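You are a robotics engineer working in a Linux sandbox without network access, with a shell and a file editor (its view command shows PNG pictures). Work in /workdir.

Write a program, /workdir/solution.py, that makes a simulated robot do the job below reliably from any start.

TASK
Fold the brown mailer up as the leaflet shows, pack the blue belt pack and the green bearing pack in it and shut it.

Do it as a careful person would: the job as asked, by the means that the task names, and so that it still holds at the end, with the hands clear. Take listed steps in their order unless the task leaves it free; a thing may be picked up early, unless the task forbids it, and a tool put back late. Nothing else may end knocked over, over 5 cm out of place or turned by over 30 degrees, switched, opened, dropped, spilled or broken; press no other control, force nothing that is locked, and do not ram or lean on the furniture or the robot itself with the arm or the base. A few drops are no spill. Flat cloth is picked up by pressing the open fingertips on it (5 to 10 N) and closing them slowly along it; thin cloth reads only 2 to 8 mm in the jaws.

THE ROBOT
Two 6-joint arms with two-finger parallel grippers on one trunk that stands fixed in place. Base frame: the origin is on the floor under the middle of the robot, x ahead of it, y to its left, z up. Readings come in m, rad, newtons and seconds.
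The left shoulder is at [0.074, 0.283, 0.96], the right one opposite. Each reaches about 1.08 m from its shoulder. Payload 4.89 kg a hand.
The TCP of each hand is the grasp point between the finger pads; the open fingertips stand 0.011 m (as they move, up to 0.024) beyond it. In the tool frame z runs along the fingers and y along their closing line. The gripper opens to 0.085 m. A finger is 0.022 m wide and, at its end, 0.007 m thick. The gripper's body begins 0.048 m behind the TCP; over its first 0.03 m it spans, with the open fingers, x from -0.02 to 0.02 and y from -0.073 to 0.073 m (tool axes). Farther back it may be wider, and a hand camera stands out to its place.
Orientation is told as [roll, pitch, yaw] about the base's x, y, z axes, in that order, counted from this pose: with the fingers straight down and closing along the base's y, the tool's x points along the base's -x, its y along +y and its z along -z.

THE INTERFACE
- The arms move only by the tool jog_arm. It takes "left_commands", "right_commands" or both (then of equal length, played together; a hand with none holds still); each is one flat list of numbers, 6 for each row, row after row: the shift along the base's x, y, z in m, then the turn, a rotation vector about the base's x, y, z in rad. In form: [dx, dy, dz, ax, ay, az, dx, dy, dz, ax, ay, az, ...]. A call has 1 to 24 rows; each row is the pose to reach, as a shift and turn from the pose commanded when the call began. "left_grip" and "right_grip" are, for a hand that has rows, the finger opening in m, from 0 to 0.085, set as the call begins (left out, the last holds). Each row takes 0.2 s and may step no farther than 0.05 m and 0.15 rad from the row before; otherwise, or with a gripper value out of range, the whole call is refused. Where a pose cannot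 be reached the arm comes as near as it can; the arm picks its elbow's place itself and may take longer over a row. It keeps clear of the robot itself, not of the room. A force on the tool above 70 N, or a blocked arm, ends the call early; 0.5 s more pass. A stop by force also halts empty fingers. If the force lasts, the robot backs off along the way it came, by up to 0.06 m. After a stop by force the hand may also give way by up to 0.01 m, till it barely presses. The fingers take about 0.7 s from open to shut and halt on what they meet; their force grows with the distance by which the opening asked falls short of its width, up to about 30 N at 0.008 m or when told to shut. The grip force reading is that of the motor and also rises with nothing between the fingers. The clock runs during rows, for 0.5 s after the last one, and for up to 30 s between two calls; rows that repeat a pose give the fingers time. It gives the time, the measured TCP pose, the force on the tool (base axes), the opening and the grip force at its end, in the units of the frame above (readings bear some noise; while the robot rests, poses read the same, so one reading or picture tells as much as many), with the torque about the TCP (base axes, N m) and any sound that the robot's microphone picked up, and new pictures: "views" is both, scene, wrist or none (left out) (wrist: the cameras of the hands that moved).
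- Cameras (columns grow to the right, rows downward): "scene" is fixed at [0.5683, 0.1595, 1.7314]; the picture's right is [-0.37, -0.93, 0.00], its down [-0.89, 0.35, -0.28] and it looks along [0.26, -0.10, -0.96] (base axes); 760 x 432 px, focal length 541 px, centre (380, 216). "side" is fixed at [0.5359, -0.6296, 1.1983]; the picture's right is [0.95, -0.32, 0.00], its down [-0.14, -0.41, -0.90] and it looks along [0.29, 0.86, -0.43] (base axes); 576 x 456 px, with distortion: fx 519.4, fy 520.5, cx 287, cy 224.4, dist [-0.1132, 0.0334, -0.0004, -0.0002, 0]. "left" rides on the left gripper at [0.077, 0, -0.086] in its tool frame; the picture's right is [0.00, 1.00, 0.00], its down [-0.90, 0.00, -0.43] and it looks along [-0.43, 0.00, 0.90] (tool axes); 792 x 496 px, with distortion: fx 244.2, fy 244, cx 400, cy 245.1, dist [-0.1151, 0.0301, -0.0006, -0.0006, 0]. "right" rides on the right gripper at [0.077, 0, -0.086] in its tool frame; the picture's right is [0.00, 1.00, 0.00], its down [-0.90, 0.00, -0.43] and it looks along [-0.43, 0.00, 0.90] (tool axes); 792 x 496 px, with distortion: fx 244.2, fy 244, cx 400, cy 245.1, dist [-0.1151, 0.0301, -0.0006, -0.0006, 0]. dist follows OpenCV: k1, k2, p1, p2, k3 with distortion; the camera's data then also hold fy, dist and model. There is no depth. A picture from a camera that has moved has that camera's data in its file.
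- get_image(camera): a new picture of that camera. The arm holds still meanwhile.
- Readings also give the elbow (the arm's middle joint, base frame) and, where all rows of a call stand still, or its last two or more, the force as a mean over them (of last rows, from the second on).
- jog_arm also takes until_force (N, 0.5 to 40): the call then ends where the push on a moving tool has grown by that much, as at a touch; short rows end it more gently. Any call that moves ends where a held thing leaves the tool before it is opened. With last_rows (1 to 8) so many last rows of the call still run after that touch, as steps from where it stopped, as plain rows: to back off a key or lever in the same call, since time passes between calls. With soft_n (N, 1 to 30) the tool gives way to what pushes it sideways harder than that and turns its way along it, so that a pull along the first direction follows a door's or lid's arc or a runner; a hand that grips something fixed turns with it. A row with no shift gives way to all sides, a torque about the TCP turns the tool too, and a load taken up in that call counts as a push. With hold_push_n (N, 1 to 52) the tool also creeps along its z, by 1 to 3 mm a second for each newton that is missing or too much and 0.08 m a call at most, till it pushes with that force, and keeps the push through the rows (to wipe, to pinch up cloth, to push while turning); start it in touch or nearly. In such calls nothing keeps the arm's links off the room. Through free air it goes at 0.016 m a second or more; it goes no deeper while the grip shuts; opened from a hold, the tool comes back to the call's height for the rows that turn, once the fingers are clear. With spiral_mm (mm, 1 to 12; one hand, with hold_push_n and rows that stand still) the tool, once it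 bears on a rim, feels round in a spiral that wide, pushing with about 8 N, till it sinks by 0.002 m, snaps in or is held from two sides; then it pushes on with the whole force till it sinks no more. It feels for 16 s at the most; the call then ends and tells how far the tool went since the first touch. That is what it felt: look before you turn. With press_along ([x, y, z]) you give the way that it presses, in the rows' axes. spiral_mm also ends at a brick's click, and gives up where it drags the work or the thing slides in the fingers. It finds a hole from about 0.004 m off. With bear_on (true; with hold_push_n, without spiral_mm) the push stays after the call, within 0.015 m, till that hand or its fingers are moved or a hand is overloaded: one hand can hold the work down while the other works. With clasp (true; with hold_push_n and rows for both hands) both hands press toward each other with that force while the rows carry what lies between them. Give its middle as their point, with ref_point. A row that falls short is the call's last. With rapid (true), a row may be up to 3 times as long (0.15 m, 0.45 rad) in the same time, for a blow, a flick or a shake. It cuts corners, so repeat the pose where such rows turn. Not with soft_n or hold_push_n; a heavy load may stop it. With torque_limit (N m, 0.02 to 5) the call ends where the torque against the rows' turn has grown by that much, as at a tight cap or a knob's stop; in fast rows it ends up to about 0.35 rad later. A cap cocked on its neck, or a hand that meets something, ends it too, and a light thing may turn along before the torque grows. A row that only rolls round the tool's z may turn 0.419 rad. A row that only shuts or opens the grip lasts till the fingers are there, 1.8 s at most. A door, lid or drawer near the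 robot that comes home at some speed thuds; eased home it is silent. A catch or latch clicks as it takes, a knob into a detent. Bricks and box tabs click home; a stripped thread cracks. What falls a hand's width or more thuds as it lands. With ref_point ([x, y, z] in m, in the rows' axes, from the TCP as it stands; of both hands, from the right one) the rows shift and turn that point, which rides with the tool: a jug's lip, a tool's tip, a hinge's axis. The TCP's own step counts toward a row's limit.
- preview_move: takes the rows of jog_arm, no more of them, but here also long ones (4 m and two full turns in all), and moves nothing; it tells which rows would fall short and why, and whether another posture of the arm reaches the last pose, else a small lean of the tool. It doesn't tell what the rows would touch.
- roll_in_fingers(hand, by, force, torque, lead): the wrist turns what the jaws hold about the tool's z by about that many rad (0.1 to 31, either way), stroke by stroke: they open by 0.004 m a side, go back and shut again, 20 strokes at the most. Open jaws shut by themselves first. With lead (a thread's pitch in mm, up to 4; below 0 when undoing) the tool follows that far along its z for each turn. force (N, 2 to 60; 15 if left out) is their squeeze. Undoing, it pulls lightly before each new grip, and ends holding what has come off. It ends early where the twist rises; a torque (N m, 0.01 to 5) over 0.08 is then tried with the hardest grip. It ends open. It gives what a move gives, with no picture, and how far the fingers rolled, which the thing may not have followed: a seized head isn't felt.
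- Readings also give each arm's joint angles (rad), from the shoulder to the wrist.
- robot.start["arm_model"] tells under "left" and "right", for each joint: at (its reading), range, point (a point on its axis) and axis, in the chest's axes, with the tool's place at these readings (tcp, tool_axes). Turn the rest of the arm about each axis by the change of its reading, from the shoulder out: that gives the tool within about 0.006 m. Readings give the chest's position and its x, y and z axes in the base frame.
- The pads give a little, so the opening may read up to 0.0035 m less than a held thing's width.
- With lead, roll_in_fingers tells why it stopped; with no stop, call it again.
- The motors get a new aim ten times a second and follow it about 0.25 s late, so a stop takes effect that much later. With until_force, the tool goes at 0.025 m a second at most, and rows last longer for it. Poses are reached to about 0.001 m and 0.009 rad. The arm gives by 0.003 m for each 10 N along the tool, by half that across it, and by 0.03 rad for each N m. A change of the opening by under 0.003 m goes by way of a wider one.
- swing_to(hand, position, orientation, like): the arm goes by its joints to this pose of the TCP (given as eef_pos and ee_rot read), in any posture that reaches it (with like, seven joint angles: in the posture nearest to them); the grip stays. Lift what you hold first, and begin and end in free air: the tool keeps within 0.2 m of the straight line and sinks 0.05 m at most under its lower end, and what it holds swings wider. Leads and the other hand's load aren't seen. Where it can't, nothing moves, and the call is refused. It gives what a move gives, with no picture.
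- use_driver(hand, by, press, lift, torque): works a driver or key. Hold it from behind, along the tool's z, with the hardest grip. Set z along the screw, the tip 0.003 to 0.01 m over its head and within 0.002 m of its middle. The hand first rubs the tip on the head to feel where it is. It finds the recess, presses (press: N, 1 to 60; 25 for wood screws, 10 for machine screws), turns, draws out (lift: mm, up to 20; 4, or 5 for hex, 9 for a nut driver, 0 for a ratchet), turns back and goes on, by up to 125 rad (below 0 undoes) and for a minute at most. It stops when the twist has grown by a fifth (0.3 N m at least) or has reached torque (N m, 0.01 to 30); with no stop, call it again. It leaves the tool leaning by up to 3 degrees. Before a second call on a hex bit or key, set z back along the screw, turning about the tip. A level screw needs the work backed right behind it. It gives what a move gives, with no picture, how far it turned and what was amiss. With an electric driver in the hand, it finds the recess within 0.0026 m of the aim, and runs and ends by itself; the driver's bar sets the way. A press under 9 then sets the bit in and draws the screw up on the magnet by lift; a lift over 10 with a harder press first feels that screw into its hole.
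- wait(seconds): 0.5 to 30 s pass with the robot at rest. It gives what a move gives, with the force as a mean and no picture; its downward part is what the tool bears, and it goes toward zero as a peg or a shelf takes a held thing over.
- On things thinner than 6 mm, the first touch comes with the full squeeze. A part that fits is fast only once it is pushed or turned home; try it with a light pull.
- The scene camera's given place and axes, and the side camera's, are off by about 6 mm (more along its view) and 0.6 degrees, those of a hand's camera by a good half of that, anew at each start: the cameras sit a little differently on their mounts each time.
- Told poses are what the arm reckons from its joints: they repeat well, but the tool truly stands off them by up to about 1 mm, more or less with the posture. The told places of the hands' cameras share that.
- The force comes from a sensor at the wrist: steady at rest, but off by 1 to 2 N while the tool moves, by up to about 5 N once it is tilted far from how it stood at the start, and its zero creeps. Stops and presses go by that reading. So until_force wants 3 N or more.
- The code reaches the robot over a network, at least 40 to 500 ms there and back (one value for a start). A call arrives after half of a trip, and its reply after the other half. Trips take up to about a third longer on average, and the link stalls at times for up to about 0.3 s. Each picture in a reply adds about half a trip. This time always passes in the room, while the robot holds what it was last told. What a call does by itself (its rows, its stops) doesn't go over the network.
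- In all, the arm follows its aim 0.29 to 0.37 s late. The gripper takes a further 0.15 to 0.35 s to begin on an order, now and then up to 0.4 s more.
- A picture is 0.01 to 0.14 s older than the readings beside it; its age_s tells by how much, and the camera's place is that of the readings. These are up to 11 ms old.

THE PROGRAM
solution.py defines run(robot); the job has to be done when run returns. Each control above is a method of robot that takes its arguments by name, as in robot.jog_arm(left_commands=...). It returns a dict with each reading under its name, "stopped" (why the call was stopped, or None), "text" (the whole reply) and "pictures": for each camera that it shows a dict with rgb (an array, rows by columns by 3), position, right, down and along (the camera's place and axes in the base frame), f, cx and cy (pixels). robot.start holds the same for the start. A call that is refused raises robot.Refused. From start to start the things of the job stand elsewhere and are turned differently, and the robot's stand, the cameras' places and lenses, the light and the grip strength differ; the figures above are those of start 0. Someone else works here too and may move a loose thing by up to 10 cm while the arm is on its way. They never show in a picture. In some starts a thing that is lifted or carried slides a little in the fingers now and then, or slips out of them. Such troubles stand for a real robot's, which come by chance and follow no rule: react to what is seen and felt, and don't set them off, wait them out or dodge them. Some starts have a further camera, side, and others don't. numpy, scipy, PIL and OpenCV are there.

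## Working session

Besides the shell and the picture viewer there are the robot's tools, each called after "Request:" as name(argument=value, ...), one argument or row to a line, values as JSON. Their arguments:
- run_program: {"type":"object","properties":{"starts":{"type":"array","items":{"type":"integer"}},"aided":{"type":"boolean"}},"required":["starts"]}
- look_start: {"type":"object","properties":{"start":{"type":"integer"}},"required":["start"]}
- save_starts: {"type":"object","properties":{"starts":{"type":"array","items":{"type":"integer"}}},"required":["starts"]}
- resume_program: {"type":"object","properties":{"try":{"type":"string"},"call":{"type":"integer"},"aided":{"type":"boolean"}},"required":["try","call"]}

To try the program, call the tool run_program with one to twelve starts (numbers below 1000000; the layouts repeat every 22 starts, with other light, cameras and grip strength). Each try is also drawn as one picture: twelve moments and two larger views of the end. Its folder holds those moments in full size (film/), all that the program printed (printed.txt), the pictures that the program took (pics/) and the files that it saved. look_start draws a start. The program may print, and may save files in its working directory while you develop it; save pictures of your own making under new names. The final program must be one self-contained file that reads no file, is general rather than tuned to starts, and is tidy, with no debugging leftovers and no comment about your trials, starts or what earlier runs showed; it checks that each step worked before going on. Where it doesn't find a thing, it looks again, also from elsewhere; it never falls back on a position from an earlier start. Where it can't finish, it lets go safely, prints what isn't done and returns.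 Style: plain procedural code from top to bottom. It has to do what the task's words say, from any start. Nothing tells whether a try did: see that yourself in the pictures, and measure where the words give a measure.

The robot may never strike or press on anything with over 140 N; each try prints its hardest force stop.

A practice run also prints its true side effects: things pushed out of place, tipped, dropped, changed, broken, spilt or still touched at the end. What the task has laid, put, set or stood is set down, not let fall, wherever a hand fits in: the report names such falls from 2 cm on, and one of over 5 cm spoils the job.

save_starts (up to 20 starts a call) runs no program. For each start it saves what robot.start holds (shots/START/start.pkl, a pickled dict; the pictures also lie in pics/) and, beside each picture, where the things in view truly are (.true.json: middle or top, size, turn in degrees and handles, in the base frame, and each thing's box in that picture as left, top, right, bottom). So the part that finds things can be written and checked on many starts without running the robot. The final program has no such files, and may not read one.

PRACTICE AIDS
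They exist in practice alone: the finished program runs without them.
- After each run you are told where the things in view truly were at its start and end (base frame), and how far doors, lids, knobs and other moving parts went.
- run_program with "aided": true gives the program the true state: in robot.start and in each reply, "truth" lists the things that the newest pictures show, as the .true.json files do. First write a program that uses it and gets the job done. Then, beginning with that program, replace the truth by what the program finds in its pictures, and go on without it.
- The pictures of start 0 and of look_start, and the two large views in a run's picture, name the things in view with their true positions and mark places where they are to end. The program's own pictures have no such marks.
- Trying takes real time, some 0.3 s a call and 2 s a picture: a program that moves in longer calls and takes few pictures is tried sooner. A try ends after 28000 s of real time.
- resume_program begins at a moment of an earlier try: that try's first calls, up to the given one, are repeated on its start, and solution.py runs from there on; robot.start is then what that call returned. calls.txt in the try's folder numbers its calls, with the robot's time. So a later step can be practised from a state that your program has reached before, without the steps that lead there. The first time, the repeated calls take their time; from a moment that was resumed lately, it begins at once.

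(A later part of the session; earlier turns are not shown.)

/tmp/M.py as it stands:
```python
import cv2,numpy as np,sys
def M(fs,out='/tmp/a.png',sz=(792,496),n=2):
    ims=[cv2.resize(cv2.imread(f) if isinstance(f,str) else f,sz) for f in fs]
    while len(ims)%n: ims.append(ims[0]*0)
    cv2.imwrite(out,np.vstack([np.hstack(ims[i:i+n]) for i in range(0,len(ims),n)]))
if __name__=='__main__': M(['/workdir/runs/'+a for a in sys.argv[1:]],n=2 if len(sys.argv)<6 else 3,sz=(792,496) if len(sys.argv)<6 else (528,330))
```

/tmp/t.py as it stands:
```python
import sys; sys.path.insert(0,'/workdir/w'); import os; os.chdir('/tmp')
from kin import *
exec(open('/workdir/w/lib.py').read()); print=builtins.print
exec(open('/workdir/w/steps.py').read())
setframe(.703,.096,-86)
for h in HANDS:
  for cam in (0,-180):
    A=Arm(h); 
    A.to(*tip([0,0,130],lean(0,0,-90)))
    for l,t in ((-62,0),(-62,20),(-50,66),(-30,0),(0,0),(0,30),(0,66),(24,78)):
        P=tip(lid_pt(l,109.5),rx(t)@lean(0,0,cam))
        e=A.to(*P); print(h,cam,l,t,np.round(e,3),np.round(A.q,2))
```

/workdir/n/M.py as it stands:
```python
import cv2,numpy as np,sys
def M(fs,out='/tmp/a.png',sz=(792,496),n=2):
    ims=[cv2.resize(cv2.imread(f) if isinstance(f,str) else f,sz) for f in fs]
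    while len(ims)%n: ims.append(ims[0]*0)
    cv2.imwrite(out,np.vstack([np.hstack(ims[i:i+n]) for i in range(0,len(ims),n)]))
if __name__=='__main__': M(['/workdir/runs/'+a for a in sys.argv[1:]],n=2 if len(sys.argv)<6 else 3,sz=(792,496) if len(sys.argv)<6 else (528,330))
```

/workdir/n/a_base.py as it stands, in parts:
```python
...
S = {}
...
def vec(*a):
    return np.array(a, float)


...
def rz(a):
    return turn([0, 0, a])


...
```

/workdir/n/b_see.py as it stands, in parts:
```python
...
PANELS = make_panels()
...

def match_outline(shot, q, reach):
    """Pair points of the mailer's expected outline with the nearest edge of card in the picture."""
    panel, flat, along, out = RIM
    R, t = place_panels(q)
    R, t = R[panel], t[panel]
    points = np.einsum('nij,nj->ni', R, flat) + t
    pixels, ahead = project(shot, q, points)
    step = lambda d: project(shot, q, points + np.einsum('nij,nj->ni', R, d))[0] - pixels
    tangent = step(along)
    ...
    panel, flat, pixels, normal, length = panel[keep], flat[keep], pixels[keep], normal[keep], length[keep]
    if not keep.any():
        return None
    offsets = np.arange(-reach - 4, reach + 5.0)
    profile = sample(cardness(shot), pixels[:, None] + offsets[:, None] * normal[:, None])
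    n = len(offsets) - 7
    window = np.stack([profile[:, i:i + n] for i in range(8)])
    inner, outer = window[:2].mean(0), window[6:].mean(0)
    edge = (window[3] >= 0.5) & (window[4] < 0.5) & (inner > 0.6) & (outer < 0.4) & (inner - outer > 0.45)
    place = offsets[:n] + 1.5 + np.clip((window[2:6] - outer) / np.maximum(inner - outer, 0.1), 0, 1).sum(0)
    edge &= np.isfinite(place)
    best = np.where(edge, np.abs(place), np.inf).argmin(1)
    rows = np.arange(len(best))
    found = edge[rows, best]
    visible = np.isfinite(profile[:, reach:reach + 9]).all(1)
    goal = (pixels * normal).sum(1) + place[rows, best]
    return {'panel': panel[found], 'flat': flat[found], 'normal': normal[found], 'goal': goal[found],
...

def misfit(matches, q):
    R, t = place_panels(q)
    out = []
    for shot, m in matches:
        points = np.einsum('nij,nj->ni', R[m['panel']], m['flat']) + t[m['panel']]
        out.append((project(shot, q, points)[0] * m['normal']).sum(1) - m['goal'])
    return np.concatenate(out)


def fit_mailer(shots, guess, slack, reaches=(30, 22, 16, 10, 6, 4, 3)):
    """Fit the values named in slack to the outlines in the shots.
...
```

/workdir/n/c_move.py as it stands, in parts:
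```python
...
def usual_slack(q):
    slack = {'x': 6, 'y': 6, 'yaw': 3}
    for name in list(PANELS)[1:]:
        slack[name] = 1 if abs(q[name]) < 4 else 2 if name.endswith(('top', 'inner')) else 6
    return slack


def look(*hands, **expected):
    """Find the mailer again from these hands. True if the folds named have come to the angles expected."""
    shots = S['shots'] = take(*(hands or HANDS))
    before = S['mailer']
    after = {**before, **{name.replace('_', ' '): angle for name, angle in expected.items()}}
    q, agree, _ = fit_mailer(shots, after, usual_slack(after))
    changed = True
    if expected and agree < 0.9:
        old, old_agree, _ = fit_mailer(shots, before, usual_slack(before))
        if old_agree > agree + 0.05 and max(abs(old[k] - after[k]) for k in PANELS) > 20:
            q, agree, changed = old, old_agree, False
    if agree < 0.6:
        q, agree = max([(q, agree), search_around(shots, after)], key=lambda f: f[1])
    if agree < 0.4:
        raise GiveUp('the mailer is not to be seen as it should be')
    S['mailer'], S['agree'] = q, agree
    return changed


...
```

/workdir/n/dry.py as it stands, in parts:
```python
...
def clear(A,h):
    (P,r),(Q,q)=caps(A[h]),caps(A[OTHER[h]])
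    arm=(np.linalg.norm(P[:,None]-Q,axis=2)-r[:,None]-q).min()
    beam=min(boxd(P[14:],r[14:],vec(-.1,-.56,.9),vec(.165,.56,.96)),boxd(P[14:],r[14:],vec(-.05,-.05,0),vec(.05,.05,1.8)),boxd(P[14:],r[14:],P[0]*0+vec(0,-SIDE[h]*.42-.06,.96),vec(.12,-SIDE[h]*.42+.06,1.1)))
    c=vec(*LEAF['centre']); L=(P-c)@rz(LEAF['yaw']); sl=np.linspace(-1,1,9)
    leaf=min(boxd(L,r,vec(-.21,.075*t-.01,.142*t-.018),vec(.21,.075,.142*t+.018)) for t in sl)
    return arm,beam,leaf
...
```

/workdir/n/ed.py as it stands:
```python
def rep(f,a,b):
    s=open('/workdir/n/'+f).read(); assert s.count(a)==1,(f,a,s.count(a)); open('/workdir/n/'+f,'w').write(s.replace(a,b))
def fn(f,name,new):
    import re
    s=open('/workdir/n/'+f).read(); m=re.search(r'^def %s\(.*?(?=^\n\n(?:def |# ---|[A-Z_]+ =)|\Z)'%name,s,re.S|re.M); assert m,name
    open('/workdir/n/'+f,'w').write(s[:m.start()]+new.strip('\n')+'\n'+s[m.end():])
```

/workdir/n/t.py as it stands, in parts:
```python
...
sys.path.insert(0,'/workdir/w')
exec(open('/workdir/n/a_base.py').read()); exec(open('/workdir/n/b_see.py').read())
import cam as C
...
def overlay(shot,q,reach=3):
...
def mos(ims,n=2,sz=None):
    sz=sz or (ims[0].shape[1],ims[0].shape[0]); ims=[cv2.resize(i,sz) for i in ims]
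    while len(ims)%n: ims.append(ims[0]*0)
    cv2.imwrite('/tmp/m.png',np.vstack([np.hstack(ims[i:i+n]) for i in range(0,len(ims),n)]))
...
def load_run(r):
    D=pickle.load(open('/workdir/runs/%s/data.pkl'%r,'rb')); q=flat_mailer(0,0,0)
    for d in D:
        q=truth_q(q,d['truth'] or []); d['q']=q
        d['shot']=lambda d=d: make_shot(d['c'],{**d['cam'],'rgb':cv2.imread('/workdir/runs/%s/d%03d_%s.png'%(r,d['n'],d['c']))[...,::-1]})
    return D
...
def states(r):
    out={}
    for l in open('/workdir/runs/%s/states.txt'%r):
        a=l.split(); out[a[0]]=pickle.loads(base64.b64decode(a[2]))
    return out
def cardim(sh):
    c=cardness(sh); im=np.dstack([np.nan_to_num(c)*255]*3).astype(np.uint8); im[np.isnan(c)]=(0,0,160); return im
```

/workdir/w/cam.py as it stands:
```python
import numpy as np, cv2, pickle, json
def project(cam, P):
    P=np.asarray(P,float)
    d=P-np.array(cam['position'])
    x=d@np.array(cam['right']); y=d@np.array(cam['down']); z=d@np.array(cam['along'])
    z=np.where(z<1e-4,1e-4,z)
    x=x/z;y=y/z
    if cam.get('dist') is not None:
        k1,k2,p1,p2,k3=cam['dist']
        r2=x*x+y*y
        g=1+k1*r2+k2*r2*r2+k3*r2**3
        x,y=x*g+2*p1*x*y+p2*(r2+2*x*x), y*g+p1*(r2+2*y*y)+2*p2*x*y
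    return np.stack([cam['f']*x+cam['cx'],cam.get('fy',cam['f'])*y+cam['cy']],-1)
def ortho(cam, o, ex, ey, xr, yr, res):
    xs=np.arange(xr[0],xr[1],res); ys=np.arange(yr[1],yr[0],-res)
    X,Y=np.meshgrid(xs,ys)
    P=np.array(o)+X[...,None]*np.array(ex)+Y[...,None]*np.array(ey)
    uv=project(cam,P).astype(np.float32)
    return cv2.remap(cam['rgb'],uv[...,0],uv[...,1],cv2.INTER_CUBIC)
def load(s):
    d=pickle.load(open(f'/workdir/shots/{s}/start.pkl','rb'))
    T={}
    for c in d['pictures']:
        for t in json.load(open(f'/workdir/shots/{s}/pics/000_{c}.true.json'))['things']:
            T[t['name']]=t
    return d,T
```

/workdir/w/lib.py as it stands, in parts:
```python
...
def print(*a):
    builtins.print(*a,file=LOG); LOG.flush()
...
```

View /tmp/a.png

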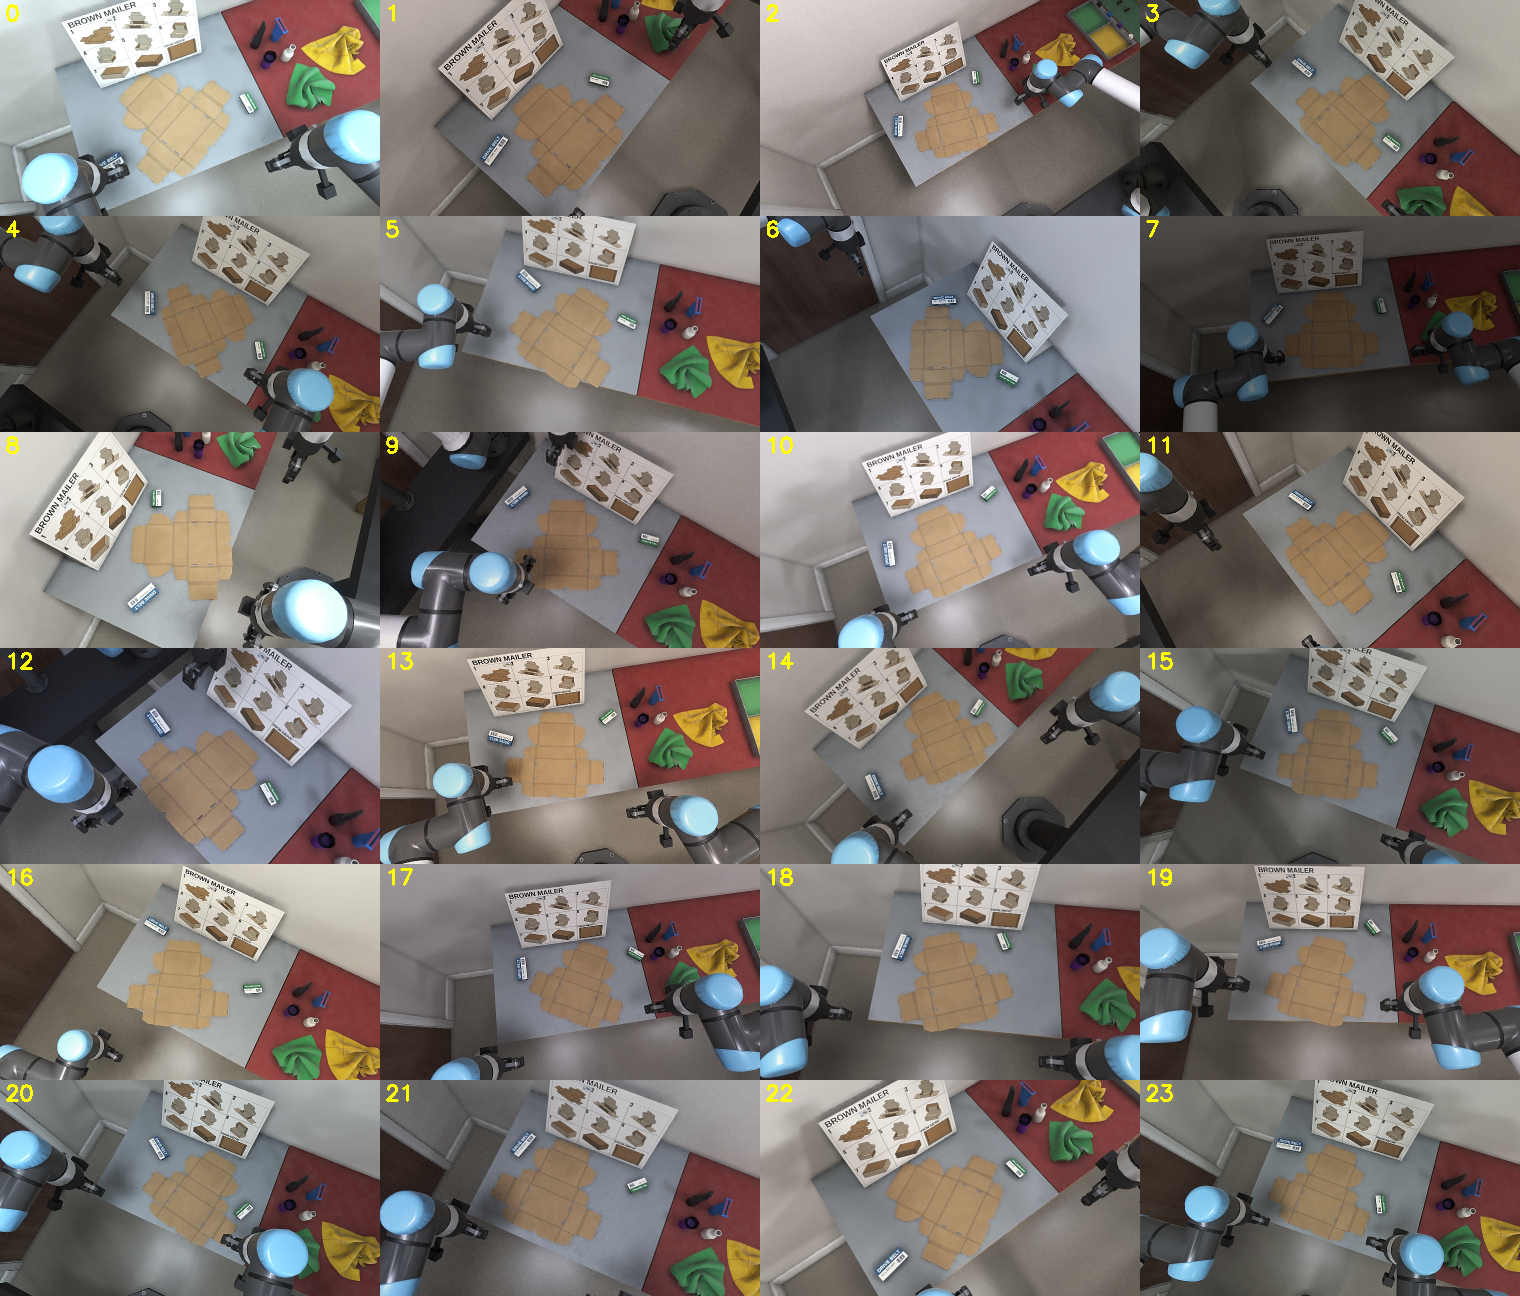

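```bash
cd /workdir && cat > n/tl.py <<'E'
# regression of looks: python3 n/tl.py [old]  -> per run agreement & errors
exec(open('/workdir/n/t.py').read()); exec(open('/workdir/n/c_move.py').read())
import os
if os.environ.get('X'): exec(open(os.environ['X']).read())
rs=sys.argv[1].split(',') if len(sys.argv)>1 else [os.path.basename(p) for p in sorted(glob.glob('/workdir/runs/04[23]_*'))]
rng=np.random.default_rng(0); ALL=[]
for r in rs:
    D=load_run(r); st=states(r); S.clear(); S.update(st['fold_walls']); cam={k:v for k,v in S['mailer'].items() if isinstance(k,tuple) or k=='z'}
    out=[]
    for i,d in enumerate(D):
        if 'fit' not in d or d['where'] in('reach_corners',): continue
        ds=[d]+([D[i-1]] if D[i-1]['n']==d['n']-1 and D[i-1]['where']==d['where'] and 'fit' not in D[i-1] else [])
        tq={**d['q'],**cam}
        if abs(tq['x']-d['fit']['x'])>12: continue
        shots=[e['shot']() for e in ds]
        g=dict(tq)
        for k in ('x','y'): g[k]+=rng.normal()*2.5
        g['yaw']+=rng.normal()*1
        for k in list(PANELS)[1:]:
            if abs(g[k])>10 and not k.endswith(('top','inner')): g[k]+=rng.normal()*3
        q,a,_=fit_mailer(shots,g,usual_slack(g))
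        e=rz(tq['yaw']).T@vec(tq['x']-q['x'],tq['y']-q['y'],0)
        out.append((a,e[0],e[1],tq['yaw']-q['yaw'],tq['front']-q['front'],tq['back']-q['back'],len(ds)))
    o=np.array(out); ALL.append(o)
    print(r,len(o),'agree min %.2f med %.2f'%(o[:,0].min(),np.median(o[:,0])),'max err',np.abs(o[:,1:6]).max(0).round(1),flush=True)
o=np.vstack(ALL); print('agree',np.percentile(o[:,0],[1,10,50]),'rms',np.sqrt((o[:,1:6]**2).mean(0)),'p98',np.percentile(np.abs(o[:,1:6]),98,axis=0),'mean',o[:,1:6].mean(0))
E
cat > /tmp/x1.py <<'E'
src=open('/workdir/n/b_see.py').read()
a=src.index('def match_outline'); b=src.index('def misfit')
f=src[a:b].replace("edge = (window[3] >= 0.5) & (window[4] < 0.5) & (inner > 0.6) & (outer < 0.4) & (inner - outer > 0.45)","half = (inner + outer) / 2\n    edge = (window[3] >= half) & (window[4] < half) & (inner > 0.6) & (inner - outer > 0.3)")
exec(f)
E
(time python3 n/tl.py > /tmp/o0.txt) 2>&1 | grep real & X=/tmp/x1.py python3 n/tl.py > /tmp/o1.txt; wait; paste -d'\n' /tmp/o0.txt /tmp/o1.txt
```

```text
real	2m17.768s
042_start1 14 agree min 0.52 med 0.82 max err [ 1.6  1.7  0.6 12.   3.4]
042_start1 14 agree min 0.56 med 0.85 max err [ 1.5  1.   0.6 12.2  3.3]
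042_start15 18 agree min 0.01 med 0.79 max err [ 3.9  7.9  0.9 11.9  9.7]
042_start15 18 agree min 0.02 med 0.82 max err [ 3.8  7.8  1.  11.9 10.9]
042_start16 17 agree min 0.47 med 0.75 max err [ 2.4  1.9  0.6 12.5  4.7]
042_start16 17 agree min 0.59 med 0.84 max err [ 2.3  2.1  0.6 12.6  4.6]
042_start18 22 agree min 0.53 med 0.78 max err [ 2.4  4.   1.1 10.7 17.4]
042_start18 22 agree min 0.56 med 0.83 max err [ 2.2 10.4  1.1 10.9 17.6]
042_start19 25 agree min 0.57 med 0.84 max err [ 1.3  2.6  0.8 12.   3.9]
042_start19 25 agree min 0.63 med 0.87 max err [ 1.6  2.5  0.7 12.1  3.8]
042_start2 23 agree min 0.56 med 0.75 max err [ 2.   2.6  0.8 10.7 15.9]
042_start2 23 agree min 0.48 med 0.79 max err [ 3.8  9.1  1.4 10.8 16. ]
042_start21 21 agree min 0.55 med 0.76 max err [ 1.3  4.3  1.2 11.5  4.9]
042_start21 21 agree min 0.47 med 0.84 max err [ 2.2  6.5  2.2 11.7  4.8]
042_start4 21 agree min 0.59 med 0.85 max err [ 1.9  4.3  0.9 11.9  5.2]
042_start4 21 agree min 0.62 med 0.86 max err [ 1.9  4.2  0.8 11.9  5.2]
042_start5 21 agree min 0.44 med 0.77 max err [ 3.2  1.5  0.8 11.7 19.9]
042_start5 21 agree min 0.44 med 0.82 max err [ 3.2  4.4  1.9 11.8 19.8]
042_start6 22 agree min 0.47 med 0.78 max err [ 1.2  2.   0.6 11.7  5.9]
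042_start6 22 agree min 0.48 med 0.84 max err [ 2.2  4.9  1.3 11.8  5.6]
042_start7 21 agree min 0.50 med 0.84 max err [1.7 3.2 0.6 9.7 9.1]
042_start7 21 agree min 0.55 med 0.88 max err [2.7 6.6 0.6 9.9 9.1]
042_start8 22 agree min 0.45 med 0.79 max err [ 1.3  1.9  0.4 13.7 20.7]
042_start8 22 agree min 0.45 med 0.87 max err [ 1.4  4.3  1.9 13.7 21.1]
043_start0 23 agree min 0.45 med 0.79 max err [ 1.8  7.7  0.7 10.9 14.5]
043_start0 23 agree min 0.50 med 0.85 max err [ 3.2  7.2  1.7 11.2 15. ]
043_start1 21 agree min 0.47 med 0.85 max err [ 2.2  6.6  0.7 12.2 12.5]
043_start1 21 agree min 0.55 med 0.86 max err [ 2.4  1.2  0.8 12.4 12.2]
043_start10 23 agree min 0.46 med 0.81 max err [ 1.2  1.3  0.5 11.2 17.3]
043_start10 23 agree min 0.47 med 0.86 max err [ 2.6  7.   2.3 11.3 17.4]
043_start13 9 agree min 0.31 med 0.72 max err [2.4 1.1 0.5 1.  1.1]
043_start13 9 agree min 0.61 med 0.82 max err [2.5 1.  0.5 0.8 1.1]
043_start14 21 agree min 0.47 med 0.79 max err [ 1.6  1.8  0.8 12.3 15.8]
043_start14 21 agree min 0.59 med 0.88 max err [ 1.7  2.6  0.7 12.3 15.6]
043_start15 22 agree min 0.49 med 0.83 max err [ 4.2  6.2  1.  13.1 16.5]
043_start15 22 agree min 0.52 med 0.85 max err [ 3.6  4.7  1.  13.1 16.8]
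043_start16 22 agree min 0.46 med 0.70 max err [ 2.9  2.5  1.  12.4 15.5]
043_start16 22 agree min 0.59 med 0.76 max err [ 3.1  2.6  0.8 12.6 15.9]
043_start17 14 agree min 0.39 med 0.75 max err [ 2.7  3.2  2.  11.4  3.4]
043_start17 14 agree min 0.43 med 0.79 max err [ 2.7  3.   1.3 11.6  3.4]
043_start2 22 agree min 0.57 med 0.83 max err [ 2.4  2.4  0.4 10.7 18.8]
043_start2 22 agree min 0.58 med 0.87 max err [ 3.7  2.3  0.4 10.9 18.8]
043_start20 21 agree min 0.61 med 0.78 max err [ 2.3  2.   0.8 12.4 19.1]
043_start20 21 agree min 0.63 med 0.84 max err [ 2.5  1.9  0.7 12.3 18.7]
043_start21 22 agree min 0.55 med 0.78 max err [ 2.1  3.   0.7 11.3  4.2]
043_start21 22 agree min 0.58 med 0.83 max err [ 2.1  1.8  0.7 11.4  4.2]
043_start6 25 agree min 0.47 med 0.82 max err [ 1.6  7.2  0.8 12.2 13.6]
043_start6 25 agree min 0.50 med 0.85 max err [ 2.7  6.1  2.2 12.2 13.6]
agree [0.45 0.6  0.79] rms [1.14 1.44 0.37 3.11 3.19] p98 [ 2.53  3.08  0.9  11.99 14.71] mean [-0.12  0.3   0.06 -0.56 -0.84]
agree [0.47 0.64 0.84] rms [1.21 1.58 0.42 3.2  3.18] p98 [ 2.75  4.48  1.06 11.97 15.08] mean [-0.17  0.15  0.07 -0.36 -0.87]
```

```bash
cd /workdir && python3 - <<'E'
s=open('n/tl.py').read()
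s=s.replace("    o=np.array(out); ALL.append(o)","    o=np.array(out); ALL.append(o)").replace("        out.append((a,","        if os.environ.get('V') and (max(abs(e[0]),abs(e[1]))>3.2 or a<0.52 or abs(tq['front']-q['front'])>8 or abs(tq['back']-q['back'])>8): print('   ',r,d['n'],d['where'],[x['c'] for x in ds],'a=%.2f'%a,e[:2].round(1),'yaw %.1f'%(tq['yaw']-q['yaw']),'front %.0f/%.0f back %.0f/%.0f lid %.0f/%.0f'%(tq['front'],q['front'],tq['back'],q['back'],tq['lid'],q['lid']))\n        out.append((a,")
open('n/tl.py','w').write(s)
E
V=1 X=/tmp/x1.py python3 n/tl.py 042_start18,042_start2,042_start21,043_start0,043_start10,043_start17,043_start6 > /tmp/o1.txt & V=1 python3 n/tl.py 042_start18,042_start2,042_start21,043_start0,043_start10,043_start17,043_start6 > /tmp/o0.txt; wait; cat /tmp/o1.txt; echo; grep -v "front.*back" /tmp/o0.txt | head -3;  grep -E "start(18|10|17)" /tmp/o0.txt
```

```text
    042_start18 70 look ['left'] a=0.54 [ -0.7 -10.3] yaw 1.1 front 70/62 back 63/63 lid 1/1
    042_start18 81 look ['right', 'left'] a=0.81 [ 1.9 -1.8] yaw -0.3 front 70/81 back 63/70 lid 1/1
    042_start18 235 look ['right', 'left'] a=0.76 [ 1.5 -1.6] yaw -0.8 front 85/87 back 90/108 lid -52/-47
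042_start18 22 agree min 0.54 med 0.81 max err [ 2.  10.3  1.1 10.9 18.5]
    042_start2 70 look ['left'] a=0.52 [-1.1 -3.3] yaw -0.0 front 68/66 back 62/62 lid 1/1
    042_start2 81 look ['right', 'left'] a=0.87 [-1.4 -0.6] yaw 0.1 front 68/79 back 62/69 lid 1/1
    042_start2 234 look ['right', 'left'] a=0.72 [-1.8  0.1] yaw -0.4 front 85/86 back 88/106 lid -54/-45
042_start2 23 agree min 0.52 med 0.81 max err [ 2.4  3.3  0.7 10.8 17.5]
    042_start21 70 look ['left'] a=0.48 [-2.5 -6.9] yaw 2.2 front 65/56 back 65/65 lid 1/1
    042_start21 81 look ['right', 'left'] a=0.90 [-0.8  0.9] yaw 0.2 front 65/77 back 65/70 lid 1/0
    042_start21 198 look ['right', 'left'] a=0.71 [0.  3.3] yaw 0.7 front 84/86 back 84/82 lid -53/-50
042_start21 21 agree min 0.48 med 0.84 max err [ 2.5  6.9  2.2 11.7  4.8]
    043_start0 69 look ['left'] a=0.50 [-2.5 -6.7] yaw 1.8 front 68/60 back 63/63 lid 1/1
    043_start0 80 look ['right', 'left'] a=0.88 [-1.   0.6] yaw 0.1 front 68/79 back 63/69 lid 1/1
    043_start0 245 look ['right', 'left'] a=0.68 [-1.1  0.9] yaw -0.3 front 86/85 back 90/105 lid -52/-42
043_start0 23 agree min 0.50 med 0.84 max err [ 2.5  6.7  1.8 11.3 15.2]
    043_start10 69 look ['left'] a=0.50 [-2.8 -6.8] yaw 2.2 front 68/59 back 66/65 lid 1/1
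    043_start10 80 look ['right', 'left'] a=0.86 [-0.8  0.8] yaw 0.0 front 68/79 back 66/70 lid 1/1
    043_start10 231 look ['right', 'left'] a=0.81 [-0.9  0.4] yaw 0.3 front 87/87 back 90/104 lid -53/-42
    043_start10 245 look ['right', 'left'] a=0.46 [-0.9 -0.4] yaw 0.4 front 87/86 back 90/93 lid -53/-57
043_start10 23 agree min 0.46 med 0.87 max err [ 2.8  6.8  2.2 11.5 14.3]
    043_start17 69 look ['left'] a=0.42 [-2.3 -4.1] yaw 2.4 front 66/58 back 70/69 lid 0/0
    043_start17 80 look ['right', 'left'] a=0.86 [-0.6  1.1] yaw 0.1 front 66/77 back 70/74 lid 0/0
043_start17 14 agree min 0.42 med 0.79 max err [ 2.6  4.1  2.4 11.4  3.5]
    043_start6 69 look ['left'] a=0.48 [-3.2 -6.4] yaw 2.1 front 67/58 back 68/68 lid 0/0
    043_start6 80 look ['right', 'left'] a=0.90 [-0.2  1. ] yaw 0.3 front 67/79 back 68/71 lid 0/0
    043_start6 155 look ['right', 'left'] a=0.69 [-0.3  4.3] yaw -0.1 front 90/91 back 90/87 lid -53/-50
    043_start6 260 look ['right', 'left'] a=0.76 [-0.4  1.4] yaw -0.0 front 90/89 back 90/99 lid -52/-53
043_start6 25 agree min 0.48 med 0.85 max err [ 3.2  6.4  2.1 12.2  9.7]
agree [0.47 0.68 0.84] rms [1.13 1.91 0.54 3.19 3.11] p98 [ 2.52  6.73  2.07 11.37 14.3 ] mean [-0.5  -0.22  0.11 -0.21 -0.88]

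042_start18 22 agree min 0.59 med 0.77 max err [ 2.   4.   1.  10.8 18.6]
042_start2 23 agree min 0.56 med 0.75 max err [ 2.   2.6  0.7 10.7 17.4]
042_start21 21 agree min 0.54 med 0.76 max err [ 2.1  3.4  0.8 11.5  4.9]
    042_start18 41 look ['right'] a=0.60 [ 0.2 -3.8] yaw 0.1 front 79/77 back 71/73 lid 1/1
    042_start18 51 look ['right'] a=0.67 [ 0.6 -3.3] yaw -0.0 front 73/72 back 65/67 lid 1/0
    042_start18 70 look ['left'] a=0.60 [ 1.1 -4. ] yaw -0.5 front 70/69 back 63/64 lid 1/1
    042_start18 81 look ['right', 'left'] a=0.77 [ 2.  -1.8] yaw -0.3 front 70/81 back 63/70 lid 1/1
    042_start18 235 look ['right', 'left'] a=0.76 [ 1.6 -2. ] yaw -1.0 front 85/86 back 90/108 lid -52/-47
042_start18 22 agree min 0.59 med 0.77 max err [ 2.   4.   1.  10.8 18.6]
    043_start10 69 look ['left'] a=0.46 [-0.7  0.4] yaw 0.4 front 68/68 back 66/66 lid 1/1
    043_start10 80 look ['right', 'left'] a=0.84 [-0.8  0.8] yaw 0.1 front 68/79 back 66/70 lid 1/1
    043_start10 231 look ['right', 'left'] a=0.81 [-0.9  0.4] yaw 0.3 front 87/87 back 90/104 lid -53/-42
    043_start10 245 look ['right', 'left'] a=0.48 [-0.9 -0.4] yaw 0.4 front 87/86 back 90/93 lid -53/-57
043_start10 23 agree min 0.46 med 0.81 max err [ 1.2  1.4  0.5 11.3 14.3]
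    043_start17 33 look ['left'] a=0.50 [1.2 3.2] yaw 0.1 front -1/-1 back -0/0 lid 1/1
    043_start17 69 look ['left'] a=0.41 [-2.  -3.5] yaw 2.2 front 66/59 back 70/69 lid 0/0
    043_start17 80 look ['right', 'left'] a=0.83 [-0.5  1.1] yaw 0.1 front 66/77 back 70/74 lid 0/0
043_start17 14 agree min 0.41 med 0.76 max err [ 2.6  3.5  2.2 11.2  3.5]
```

```bash
cd /workdir && cat > /tmp/t1.py <<'E'
exec(open('/workdir/n/t.py').read()); exec(open('/tmp/x1.py').read())
ims=[]
for r,n in (('043_start10',69),('043_start17',69),('042_start18',70)):
    D=load_run(r); st=states(r); S.update(st['fold_all_ears'])
    d=[d for d in D if d['n']==n][0]
    sh=d['shot'](); q={**S['mailer'],**{k:v for k,v in d['q'].items() if k!='z'}}
    print({k:round(q[k]) for k in PANELS})
    ims+=[overlay(sh,q,16),cardim(sh)]
mos(ims)
E
python3 /tmp/t1.py
```

```text
{'base': 0, 'front': 68, 'back': 66, 'lid': 1, 'flap': 0, 'left front ear': 85, 'left back ear': 82, 'left outer': 0, 'left top': 1, 'left inner': 1, 'left wing': 49, 'right front ear': 82, 'right back ear': 83, 'right outer': 0, 'right top': 0, 'right inner': 0, 'right wing': 51}
{'base': 0, 'front': 66, 'back': 70, 'lid': 0, 'flap': 0, 'left front ear': 85, 'left back ear': 80, 'left outer': 0, 'left top': 1, 'left inner': 1, 'left wing': 46, 'right front ear': 84, 'right back ear': 83, 'right outer': 0, 'right top': 0, 'right inner': 0, 'right wing': 52}
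{'base': 0, 'front': 70, 'back': 63, 'lid': 1, 'flap': 0, 'left front ear': 85, 'left back ear': 81, 'left outer': 0, 'left top': 1, 'left inner': 1, 'left wing': 48, 'right front ear': 81, 'right back ear': 85, 'right outer': 0, 'right top': 0, 'right inner': 0, 'right wing': 52}
```

View /tmp/m.png

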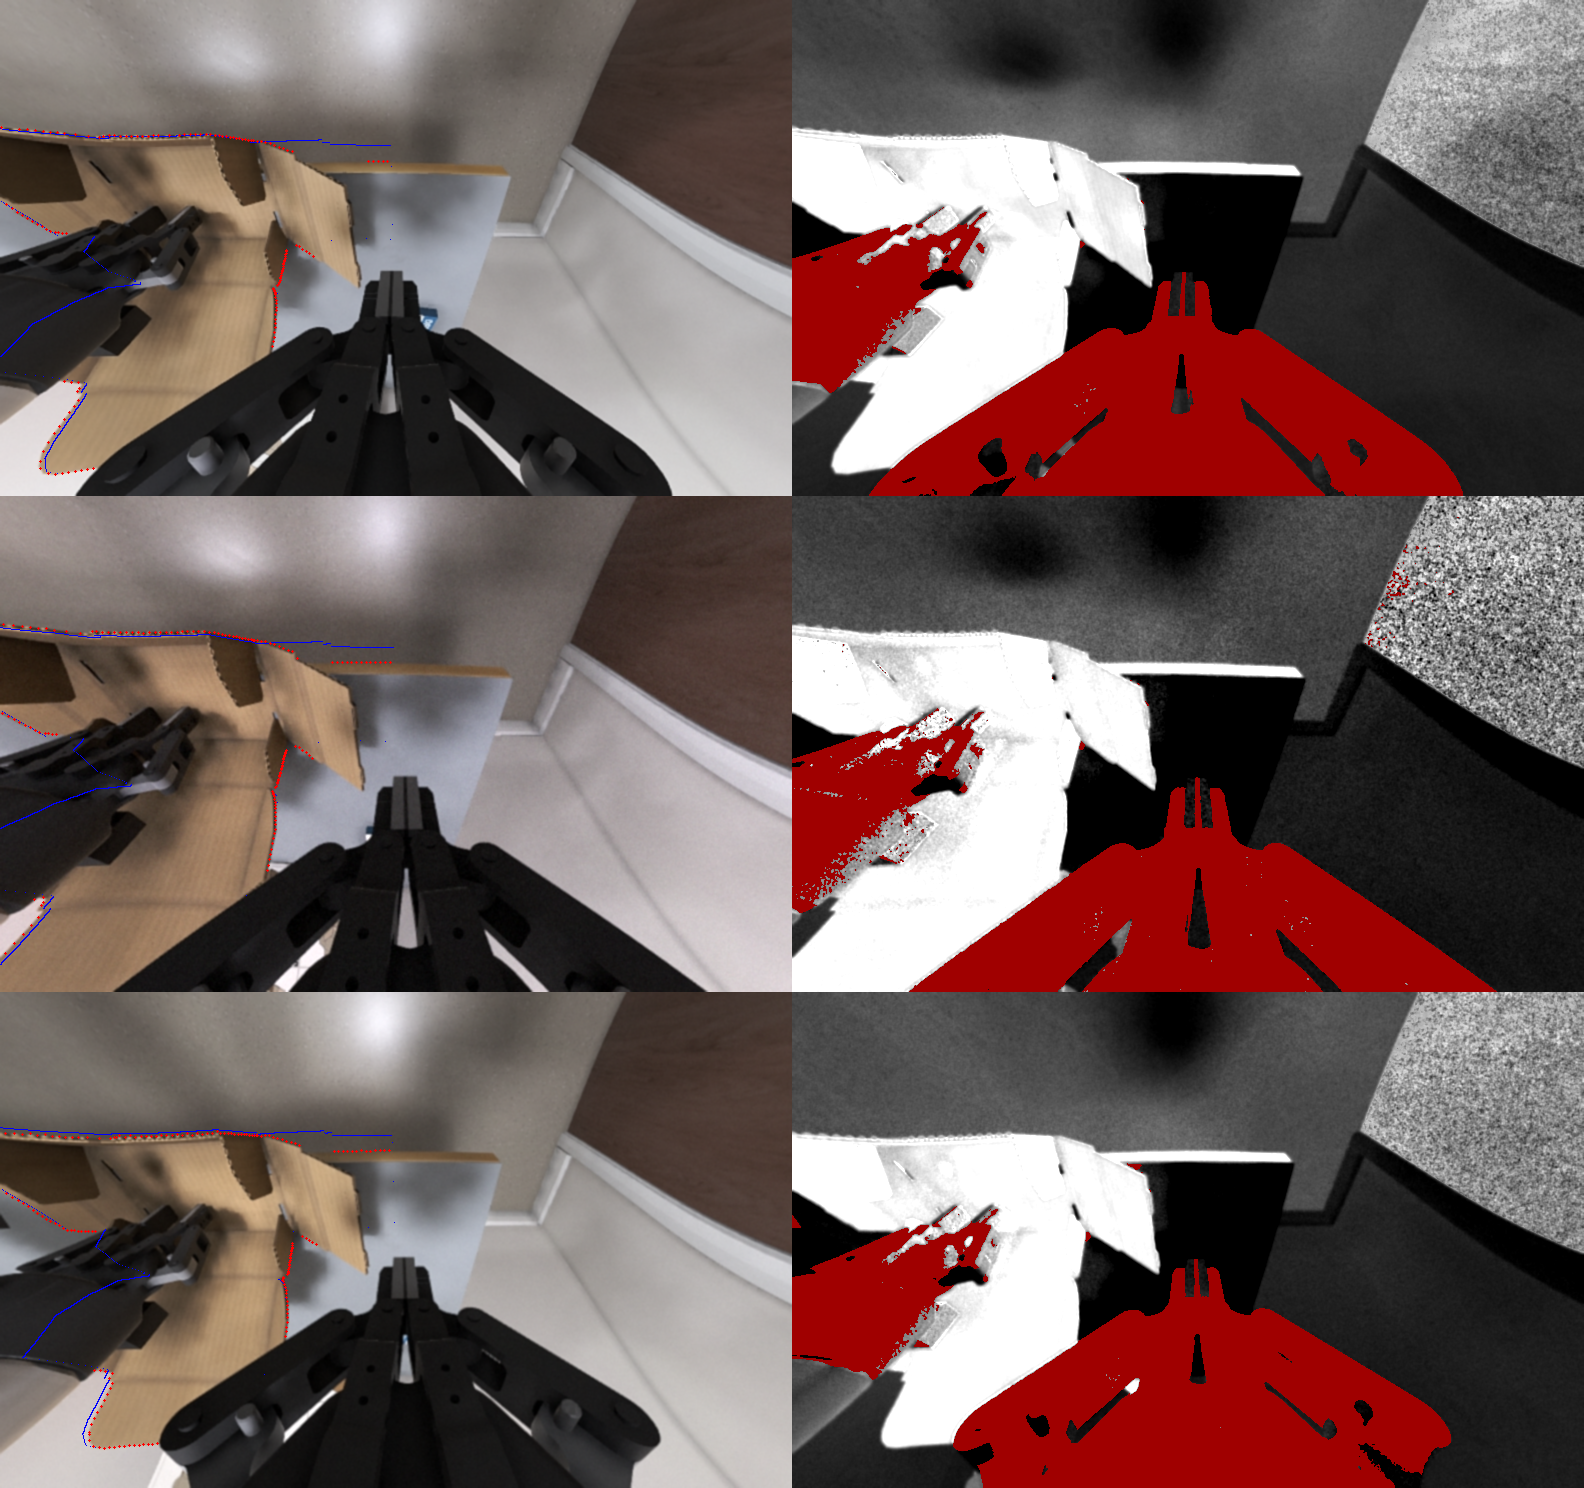

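```bash
cd /workdir && python3 - <<'E'
exec(open('/workdir/n/ed.py').read())
rep('b_see.py',"    edge = (window[3] >= 0.5) & (window[4] < 0.5) & (inner > 0.6) & (outer < 0.4) & (inner - outer > 0.45)","    half = (inner + outer) / 2\n    edge = (window[3] >= half) & (window[4] < half) & (inner > 0.6) & (inner - outer > 0.3)")
rep('c_move.py',"""    if agree < 0.4:
        raise""","""    if agree < 0.4:
        if hands:
            return look(**expected)
        raise""")
E
./lg 043_start17 '== prepare_sides' 80; ls runs/043_start17 runs/043_start17/film; ./lg 043_start14 '== roll_left' 30
```

```text
/workdir/runs/043_start17
== prepare_sides call 65 edge 28.2 1.5
#66 167s lift_side L(-188.2 -46.9 -25.0) F(1 -0 1) w0.0 
#67 170s lift_side L(-118.5 -40.4 93.8) F(1 -0 0) w0.0 
#68 174s lift_side L(-220.7 -20.2 134.9) F(0 -0 0) w0.0 
   LOOK #69 prepare_sides ok=1 a=0.75 (635 98 -89.7) off(-0.2 1.8 0.1 t0) front=66 back=70 lbe=80(83) rw=52(47)
#70 178s right_walls L(-76.2 99.8 42.2) F(-0 2 -1) w0.0 
#71 180s right_walls L(-76.9 68.2 43.1) F(1 10 -1) w0.0 
#72 182s right_walls L(-180.6 99.5 109.8) F(1 1 -1) w0.0 
#73 186s right_walls L(-76.4 -100.0 41.7) F(1 2 0) w0.0 
#74 187s right_walls L(-75.9 -67.4 42.6) F(1 -5 3) w0.0 
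#75 189s right_walls L(-180.3 -100.4 110.1) F(2 2 -1) w0.0 
#76 192s right_walls L(-200.3 -0.6 134.8) F(0 -0 -0) w0.0 
#77 194s ease/free_base R(33.4 19.7 5.6) F(-1 -0 -0) w43.6 
#78 197s free_base R(200.3 -0.6 135.4) F(-0 -0 0) w0.0 
   LOOK #80 prepare_sides ok=1 a=0.86 (634 98 -88.6) off(-0.5 1.4 0.1 t0) lo=36 lbe=80 lw=45 rw=52
#81 202s hold_ears R(92.8 10.5 27.6) F(1 -0 -1) w26.0 
#82 203s hold_ears R(90.4 11.4 26.9) F(1 -1 -0) w3.2 
#83 206s hold_ears R(90.3 10.4 9.0) F(1 -2 17) w3.2 
#84 207s hold_ears R(90.8 9.7 8.9) F(1 1 2) w3.2 
   LOOK #85 hold_ears ok=1 a=0.88 (637 98 -88.3) off(0.4 2.1 0.3 t0) front=86 back=92 lw=45 rfe=90(83) rbe=89(83) rw=52(48)
#86 213s lean_lid_back L(-30.5 136.5 51.7) F(1 -0 4) w0.0 
#87 218s lean_lid_back L(-200.2 -0.2 134.7) F(0 -0 -1) w0.0 
   LOOK #88 prepare_sides ok=1 a=0.85 (637 98 -88.9) off(0.4 1.7 0.2 t0) front=85 back=91 lid=-56 lw=45 rfe=90(83) rw=52(48)
== roll_left call 88 edge 29.1 1.2
#89 222s wrap_side L(-178.0 -4.4 54.0) F(1 2 -1) w30.0 
#90 226s wrap_side L(-82.0 -4.1 46.2) F(-0 2 2) w59.2 
#91 228s wrap_side L(-74.4 -4.7 42.9) F(-1 1 3) w59.2 
#92 230s wrap_side L(-74.3 -4.7 41.7) F(0 1 1) w56.0 
#93 231s wrap_side L(-76.7 -4.9 37.3) F(2 2 2) w56.0 
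#94 233s wrap_side L(-75.1 -5.0 35.2) F(4 1 3) w46.8 
#95 234s wrap_side L(-76.6 -5.2 27.0) F(1 1 3) w46.4 
#96 236s wrap_side L(-75.7 -4.7 26.0) F(2 1 1) w42.8 
#97 237s wrap_side L(-79.4 -4.7 17.7) F(2 1 2) w42.8 
#98 240s wrap_side L(-78.4 -4.5 16.4) F(2 1 1) w36.8 
#99 241s wrap_side L(-84.1 -4.9 14.1) F(2 1 1) w35.2 
#100 243s wrap_side L(-83.2 -5.0 13.4) F(4 0 3) w25.2 
#101 246s wrap_side L(-88.7 -4.3 16.3) F(2 0 3) w19.6 
GIVE UP GiveUp('the left side did not roll over')
off(-3.2 1.8 0.1 t0) front=85 back=91 lt=80 li=89
#105 249s let_go L(-89.4 -4.9 19.2) F(-0 0 0) w39.6 
#106 255s let_go L(-90.5 -38.3 137.5) F(0 1 0) w40.0 
#107 257s let_go R(90.3 6.3 10.0) F(1 -0 -1) w22.7 
#108 263s let_go R(90.6 -42.9 121.3) F(2 -1 -1) w22.7 
END cpu 12
Not done, the mailer is not packed and shut: the left side did not roll over.
runs/043_start17:
calls.txt
d001_scene.png
d003_left.png
d004_right.png
d006_left.png
d007_right.png
d009_left.png
d010_right.png
d012_left.png
d013_right.png
d018_left.png
d019_right.png
d033_left.png
d041_right.png
d045_right.png
d050_right.png
d053_left.png
d054_right.png
d061_left.png
d065_left.png
d069_left.png
d079_left.png
d080_right.png
d085_left.png
d088_left.png
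d102_scene.png
d103_left.png
d104_right.png
data.pkl
film
film.png
log.txt
pics
printed.txt
solution.py
states.txt

runs/043_start17/film:
00_0s.png
01_16s.png
02_38s.png
03_58s.png
04_78s.png
05_95s.png
06_113s.png
07_137s.png
08_170s.png
09_203s.png
10_243s.png
11_263s.png
/workdir/runs/043_start14
== roll_left call 88 edge 30.2 0.4
#89 215s wrap_side L(-177.4 -3.4 53.9) F(-1 1 0) w29.9 
#90 219s wrap_side L(-81.3 -3.8 46.0) F(-3 1 2) w59.2 
#91 220s wrap_side L(-74.3 -3.8 42.5) F(-2 0 1) w59.2 
#92 222s wrap_side L(-73.7 -3.6 41.8) F(-1 1 2) w55.1 
#93 224s wrap_side L(-76.3 -4.2 37.5) F(-1 1 3) w55.7 
#94 226s wrap_side L(-74.7 -3.9 35.3) F(1 1 3) w46.1 
#95 227s wrap_side L(-76.1 -3.4 26.4) F(0 0 3) w46.1 
#96 229s wrap_side L(-75.2 -4.1 24.9) F(1 0 1) w42.9 
#97 231s wrap_side L(-78.2 -3.8 17.4) F(1 0 3) w42.0 
#98 232s wrap_side L(-77.7 -3.7 15.8) F(1 -0 2) w36.0 
#99 234s wrap_side L(-83.6 -3.7 14.1) F(2 0 1) w35.7 
#100 236s wrap_side L(-83.1 -3.7 12.1) F(3 -0 0) w24.9 
#101 238s wrap_side L(-90.4 -3.7 15.3) F(-2 1 2) w9.6 
#102 240s latch_side L(-89.5 -3.0 14.4) F(1 -0 0) w13.3 
#103 242s latch_side L(-89.0 34.6 34.0) F(3 -1 -0) w13.3 
#104 244s latch_side L(-89.0 34.1 20.8) F(3 -1 2) w13.3 heard: click, click | TOUCH
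#105 246s latch_side L(-89.9 34.3 20.7) F(2 -1 0) w9.6 
#106 248s pres/latch_side L(-89.8 34.6 20.3) F(1 -1 24) w9.6 
#107 251s latch_side R(90.3 3.7 10.0) F(-2 -3 -2) w24.1 
#108 253s pres/latch_side L(-89.5 34.0 18.5) F(-2 -1 45) w9.6 
#109 256s pres/latch_side L(-89.1 34.1 18.9) F(2 -4 8) w9.6 
#110 259s free_ears R(199.9 -0.9 136.3) F(-1 -0 -1) w24.1 
   LOOK #111 roll_left ok=1 a=0.76 (638 106 -90.0) off(-0.7 2.7 0.1 t1) front=85 back=91 lid=-55(-52) lw=47 rw=50
== roll_right call 111 edge 29.0 0.2
#112 264s lift_side R(187.7 -47.5 -23.7) F(-2 -4 -2) w0.0 
#113 266s lift_side R(117.4 -41.2 94.6) F(-1 -4 -3) w0.0 
#114 271s lift_side R(219.6 -20.7 135.9) F(-2 -2 -1) w0.0 
   LOOK #115 roll_right ok=1 a=0.76 (641 107 -89.9) off(0.6 0.8 0.1 t1) front=85 back=90 lid=-55 lw=47 ro=37
#116 275s wrap_side R(177.4 -4.3 55.2) F(-1 -3 -2) w29.9 
The mailer is folded, packed and shut.
```

```bash
cd /workdir && python3 n/M.py 043_start17/d102_scene.png 043_start17/d103_left.png 043_start17/d104_right.png 043_start17/film/10_243s.png; for r in runs/04[23]_*; do b=$(basename $r); echo -n "$b "; grep -E "wrap_side" $r/log.txt | awk '{print $4,$5,$6,$10}' | awk 'NR==13||NR==26' | tr '\n' ' '; grep -B3 "== roll_left" $r/log.txt | grep -oE "front=[0-9()]+ back=[0-9()]+" | tr '\n' ' '; grep -c "pres/latch" $r/log.txt; done
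```

```text
042_start1 front=90 back=89 0
042_start15 L(-83.6 -3.8 13.2) w23.9 R(78.8 -3.9 16.9) w42.5 front=84(87) back=90(87) 6
042_start16 L(-89.7 -4.6 14.9) w9.2 R(79.8 -3.5 14.8) w35.3 front=82(87) back=92(89) 6
042_start18 L(-90.2 -3.3 14.5) w9.4 R(83.7 -4.6 13.8) w41.0 front=83(87) back=92 6
042_start19 L(-89.7 -4.1 15.8) w9.3 R(82.7 -4.1 13.1) w25.7 front=84 back=92 6
042_start2 L(-83.5 -3.9 12.8) w23.1 R(82.7 -4.4 14.6) w25.1 front=82(87) back=91(86) 6
042_start21 L(-89.6 -4.2 14.7) w9.2 R(83.4 -4.5 13.3) w35.6 front=81(87) back=90(86) 6
042_start4 L(-90.4 -3.9 14.8) w9.1 R(86.1 -3.7 17.7) w19.6 front=86 back=92 6
042_start5 L(-89.4 -4.4 13.9) w9.2 R(82.7 -3.4 14.2) w35.2 front=81(88) back=91(86) 6
042_start6 L(-83.6 -4.0 12.2) w26.0 R(82.8 -4.5 14.6) w25.6 front=88 back=92 6
042_start7 L(-90.1 -3.8 16.6) w9.7 R(83.7 -4.0 13.2) w35.1 front=85(88) back=91 6
042_start8 L(-83.5 -4.1 12.6) w25.3 R(82.2 -5.0 14.9) w25.3 front=89 back=92 6
043_start0 L(-83.3 -4.1 13.3) w25.9 R(82.9 -4.8 15.0) w25.3 front=86 back=90 6
043_start1 L(-90.4 -4.1 16.7) w9.1 R(90.9 -3.0 16.7) w9.1 front=90(87) back=89 6
043_start10 L(-84.3 -4.9 13.7) w35.6 R(84.5 -5.6 15.5) w35.6 front=87 back=90 6
043_start13 0
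043_start14 L(-90.4 -3.7 15.3) w9.6 R(90.5 -4.0 16.4) w9.3 front=84 back=91 6
043_start15 L(-90.3 -4.1 14.2) w9.2 R(82.7 -4.2 12.8) w25.6 front=83(87) back=90(87) 6
043_start16 L(-89.2 -4.7 14.6) w9.2 R(80.2 -3.9 14.8) w36.0 front=83(87) back=92 10
043_start17 L(-88.7 -4.3 16.3) w19.6 front=85 back=91 0
043_start2 L(-90.1 -3.6 15.1) w9.6 R(89.1 -3.0 16.4) w9.2 front=81(87) back=88(83) 6
043_start20 L(-89.2 -3.5 14.0) w9.6 R(79.6 -4.0 16.2) w36.9 front=81(85) back=90(87) 6
043_start21 L(-89.8 -4.5 14.3) w9.6 R(84.3 -3.7 12.2) w24.0 front=80(87) back=92(86) 10
043_start6 L(-83.9 -3.4 13.5) w25.6 R(83.4 -4.3 14.9) w25.6 front=91 back=91 6
```

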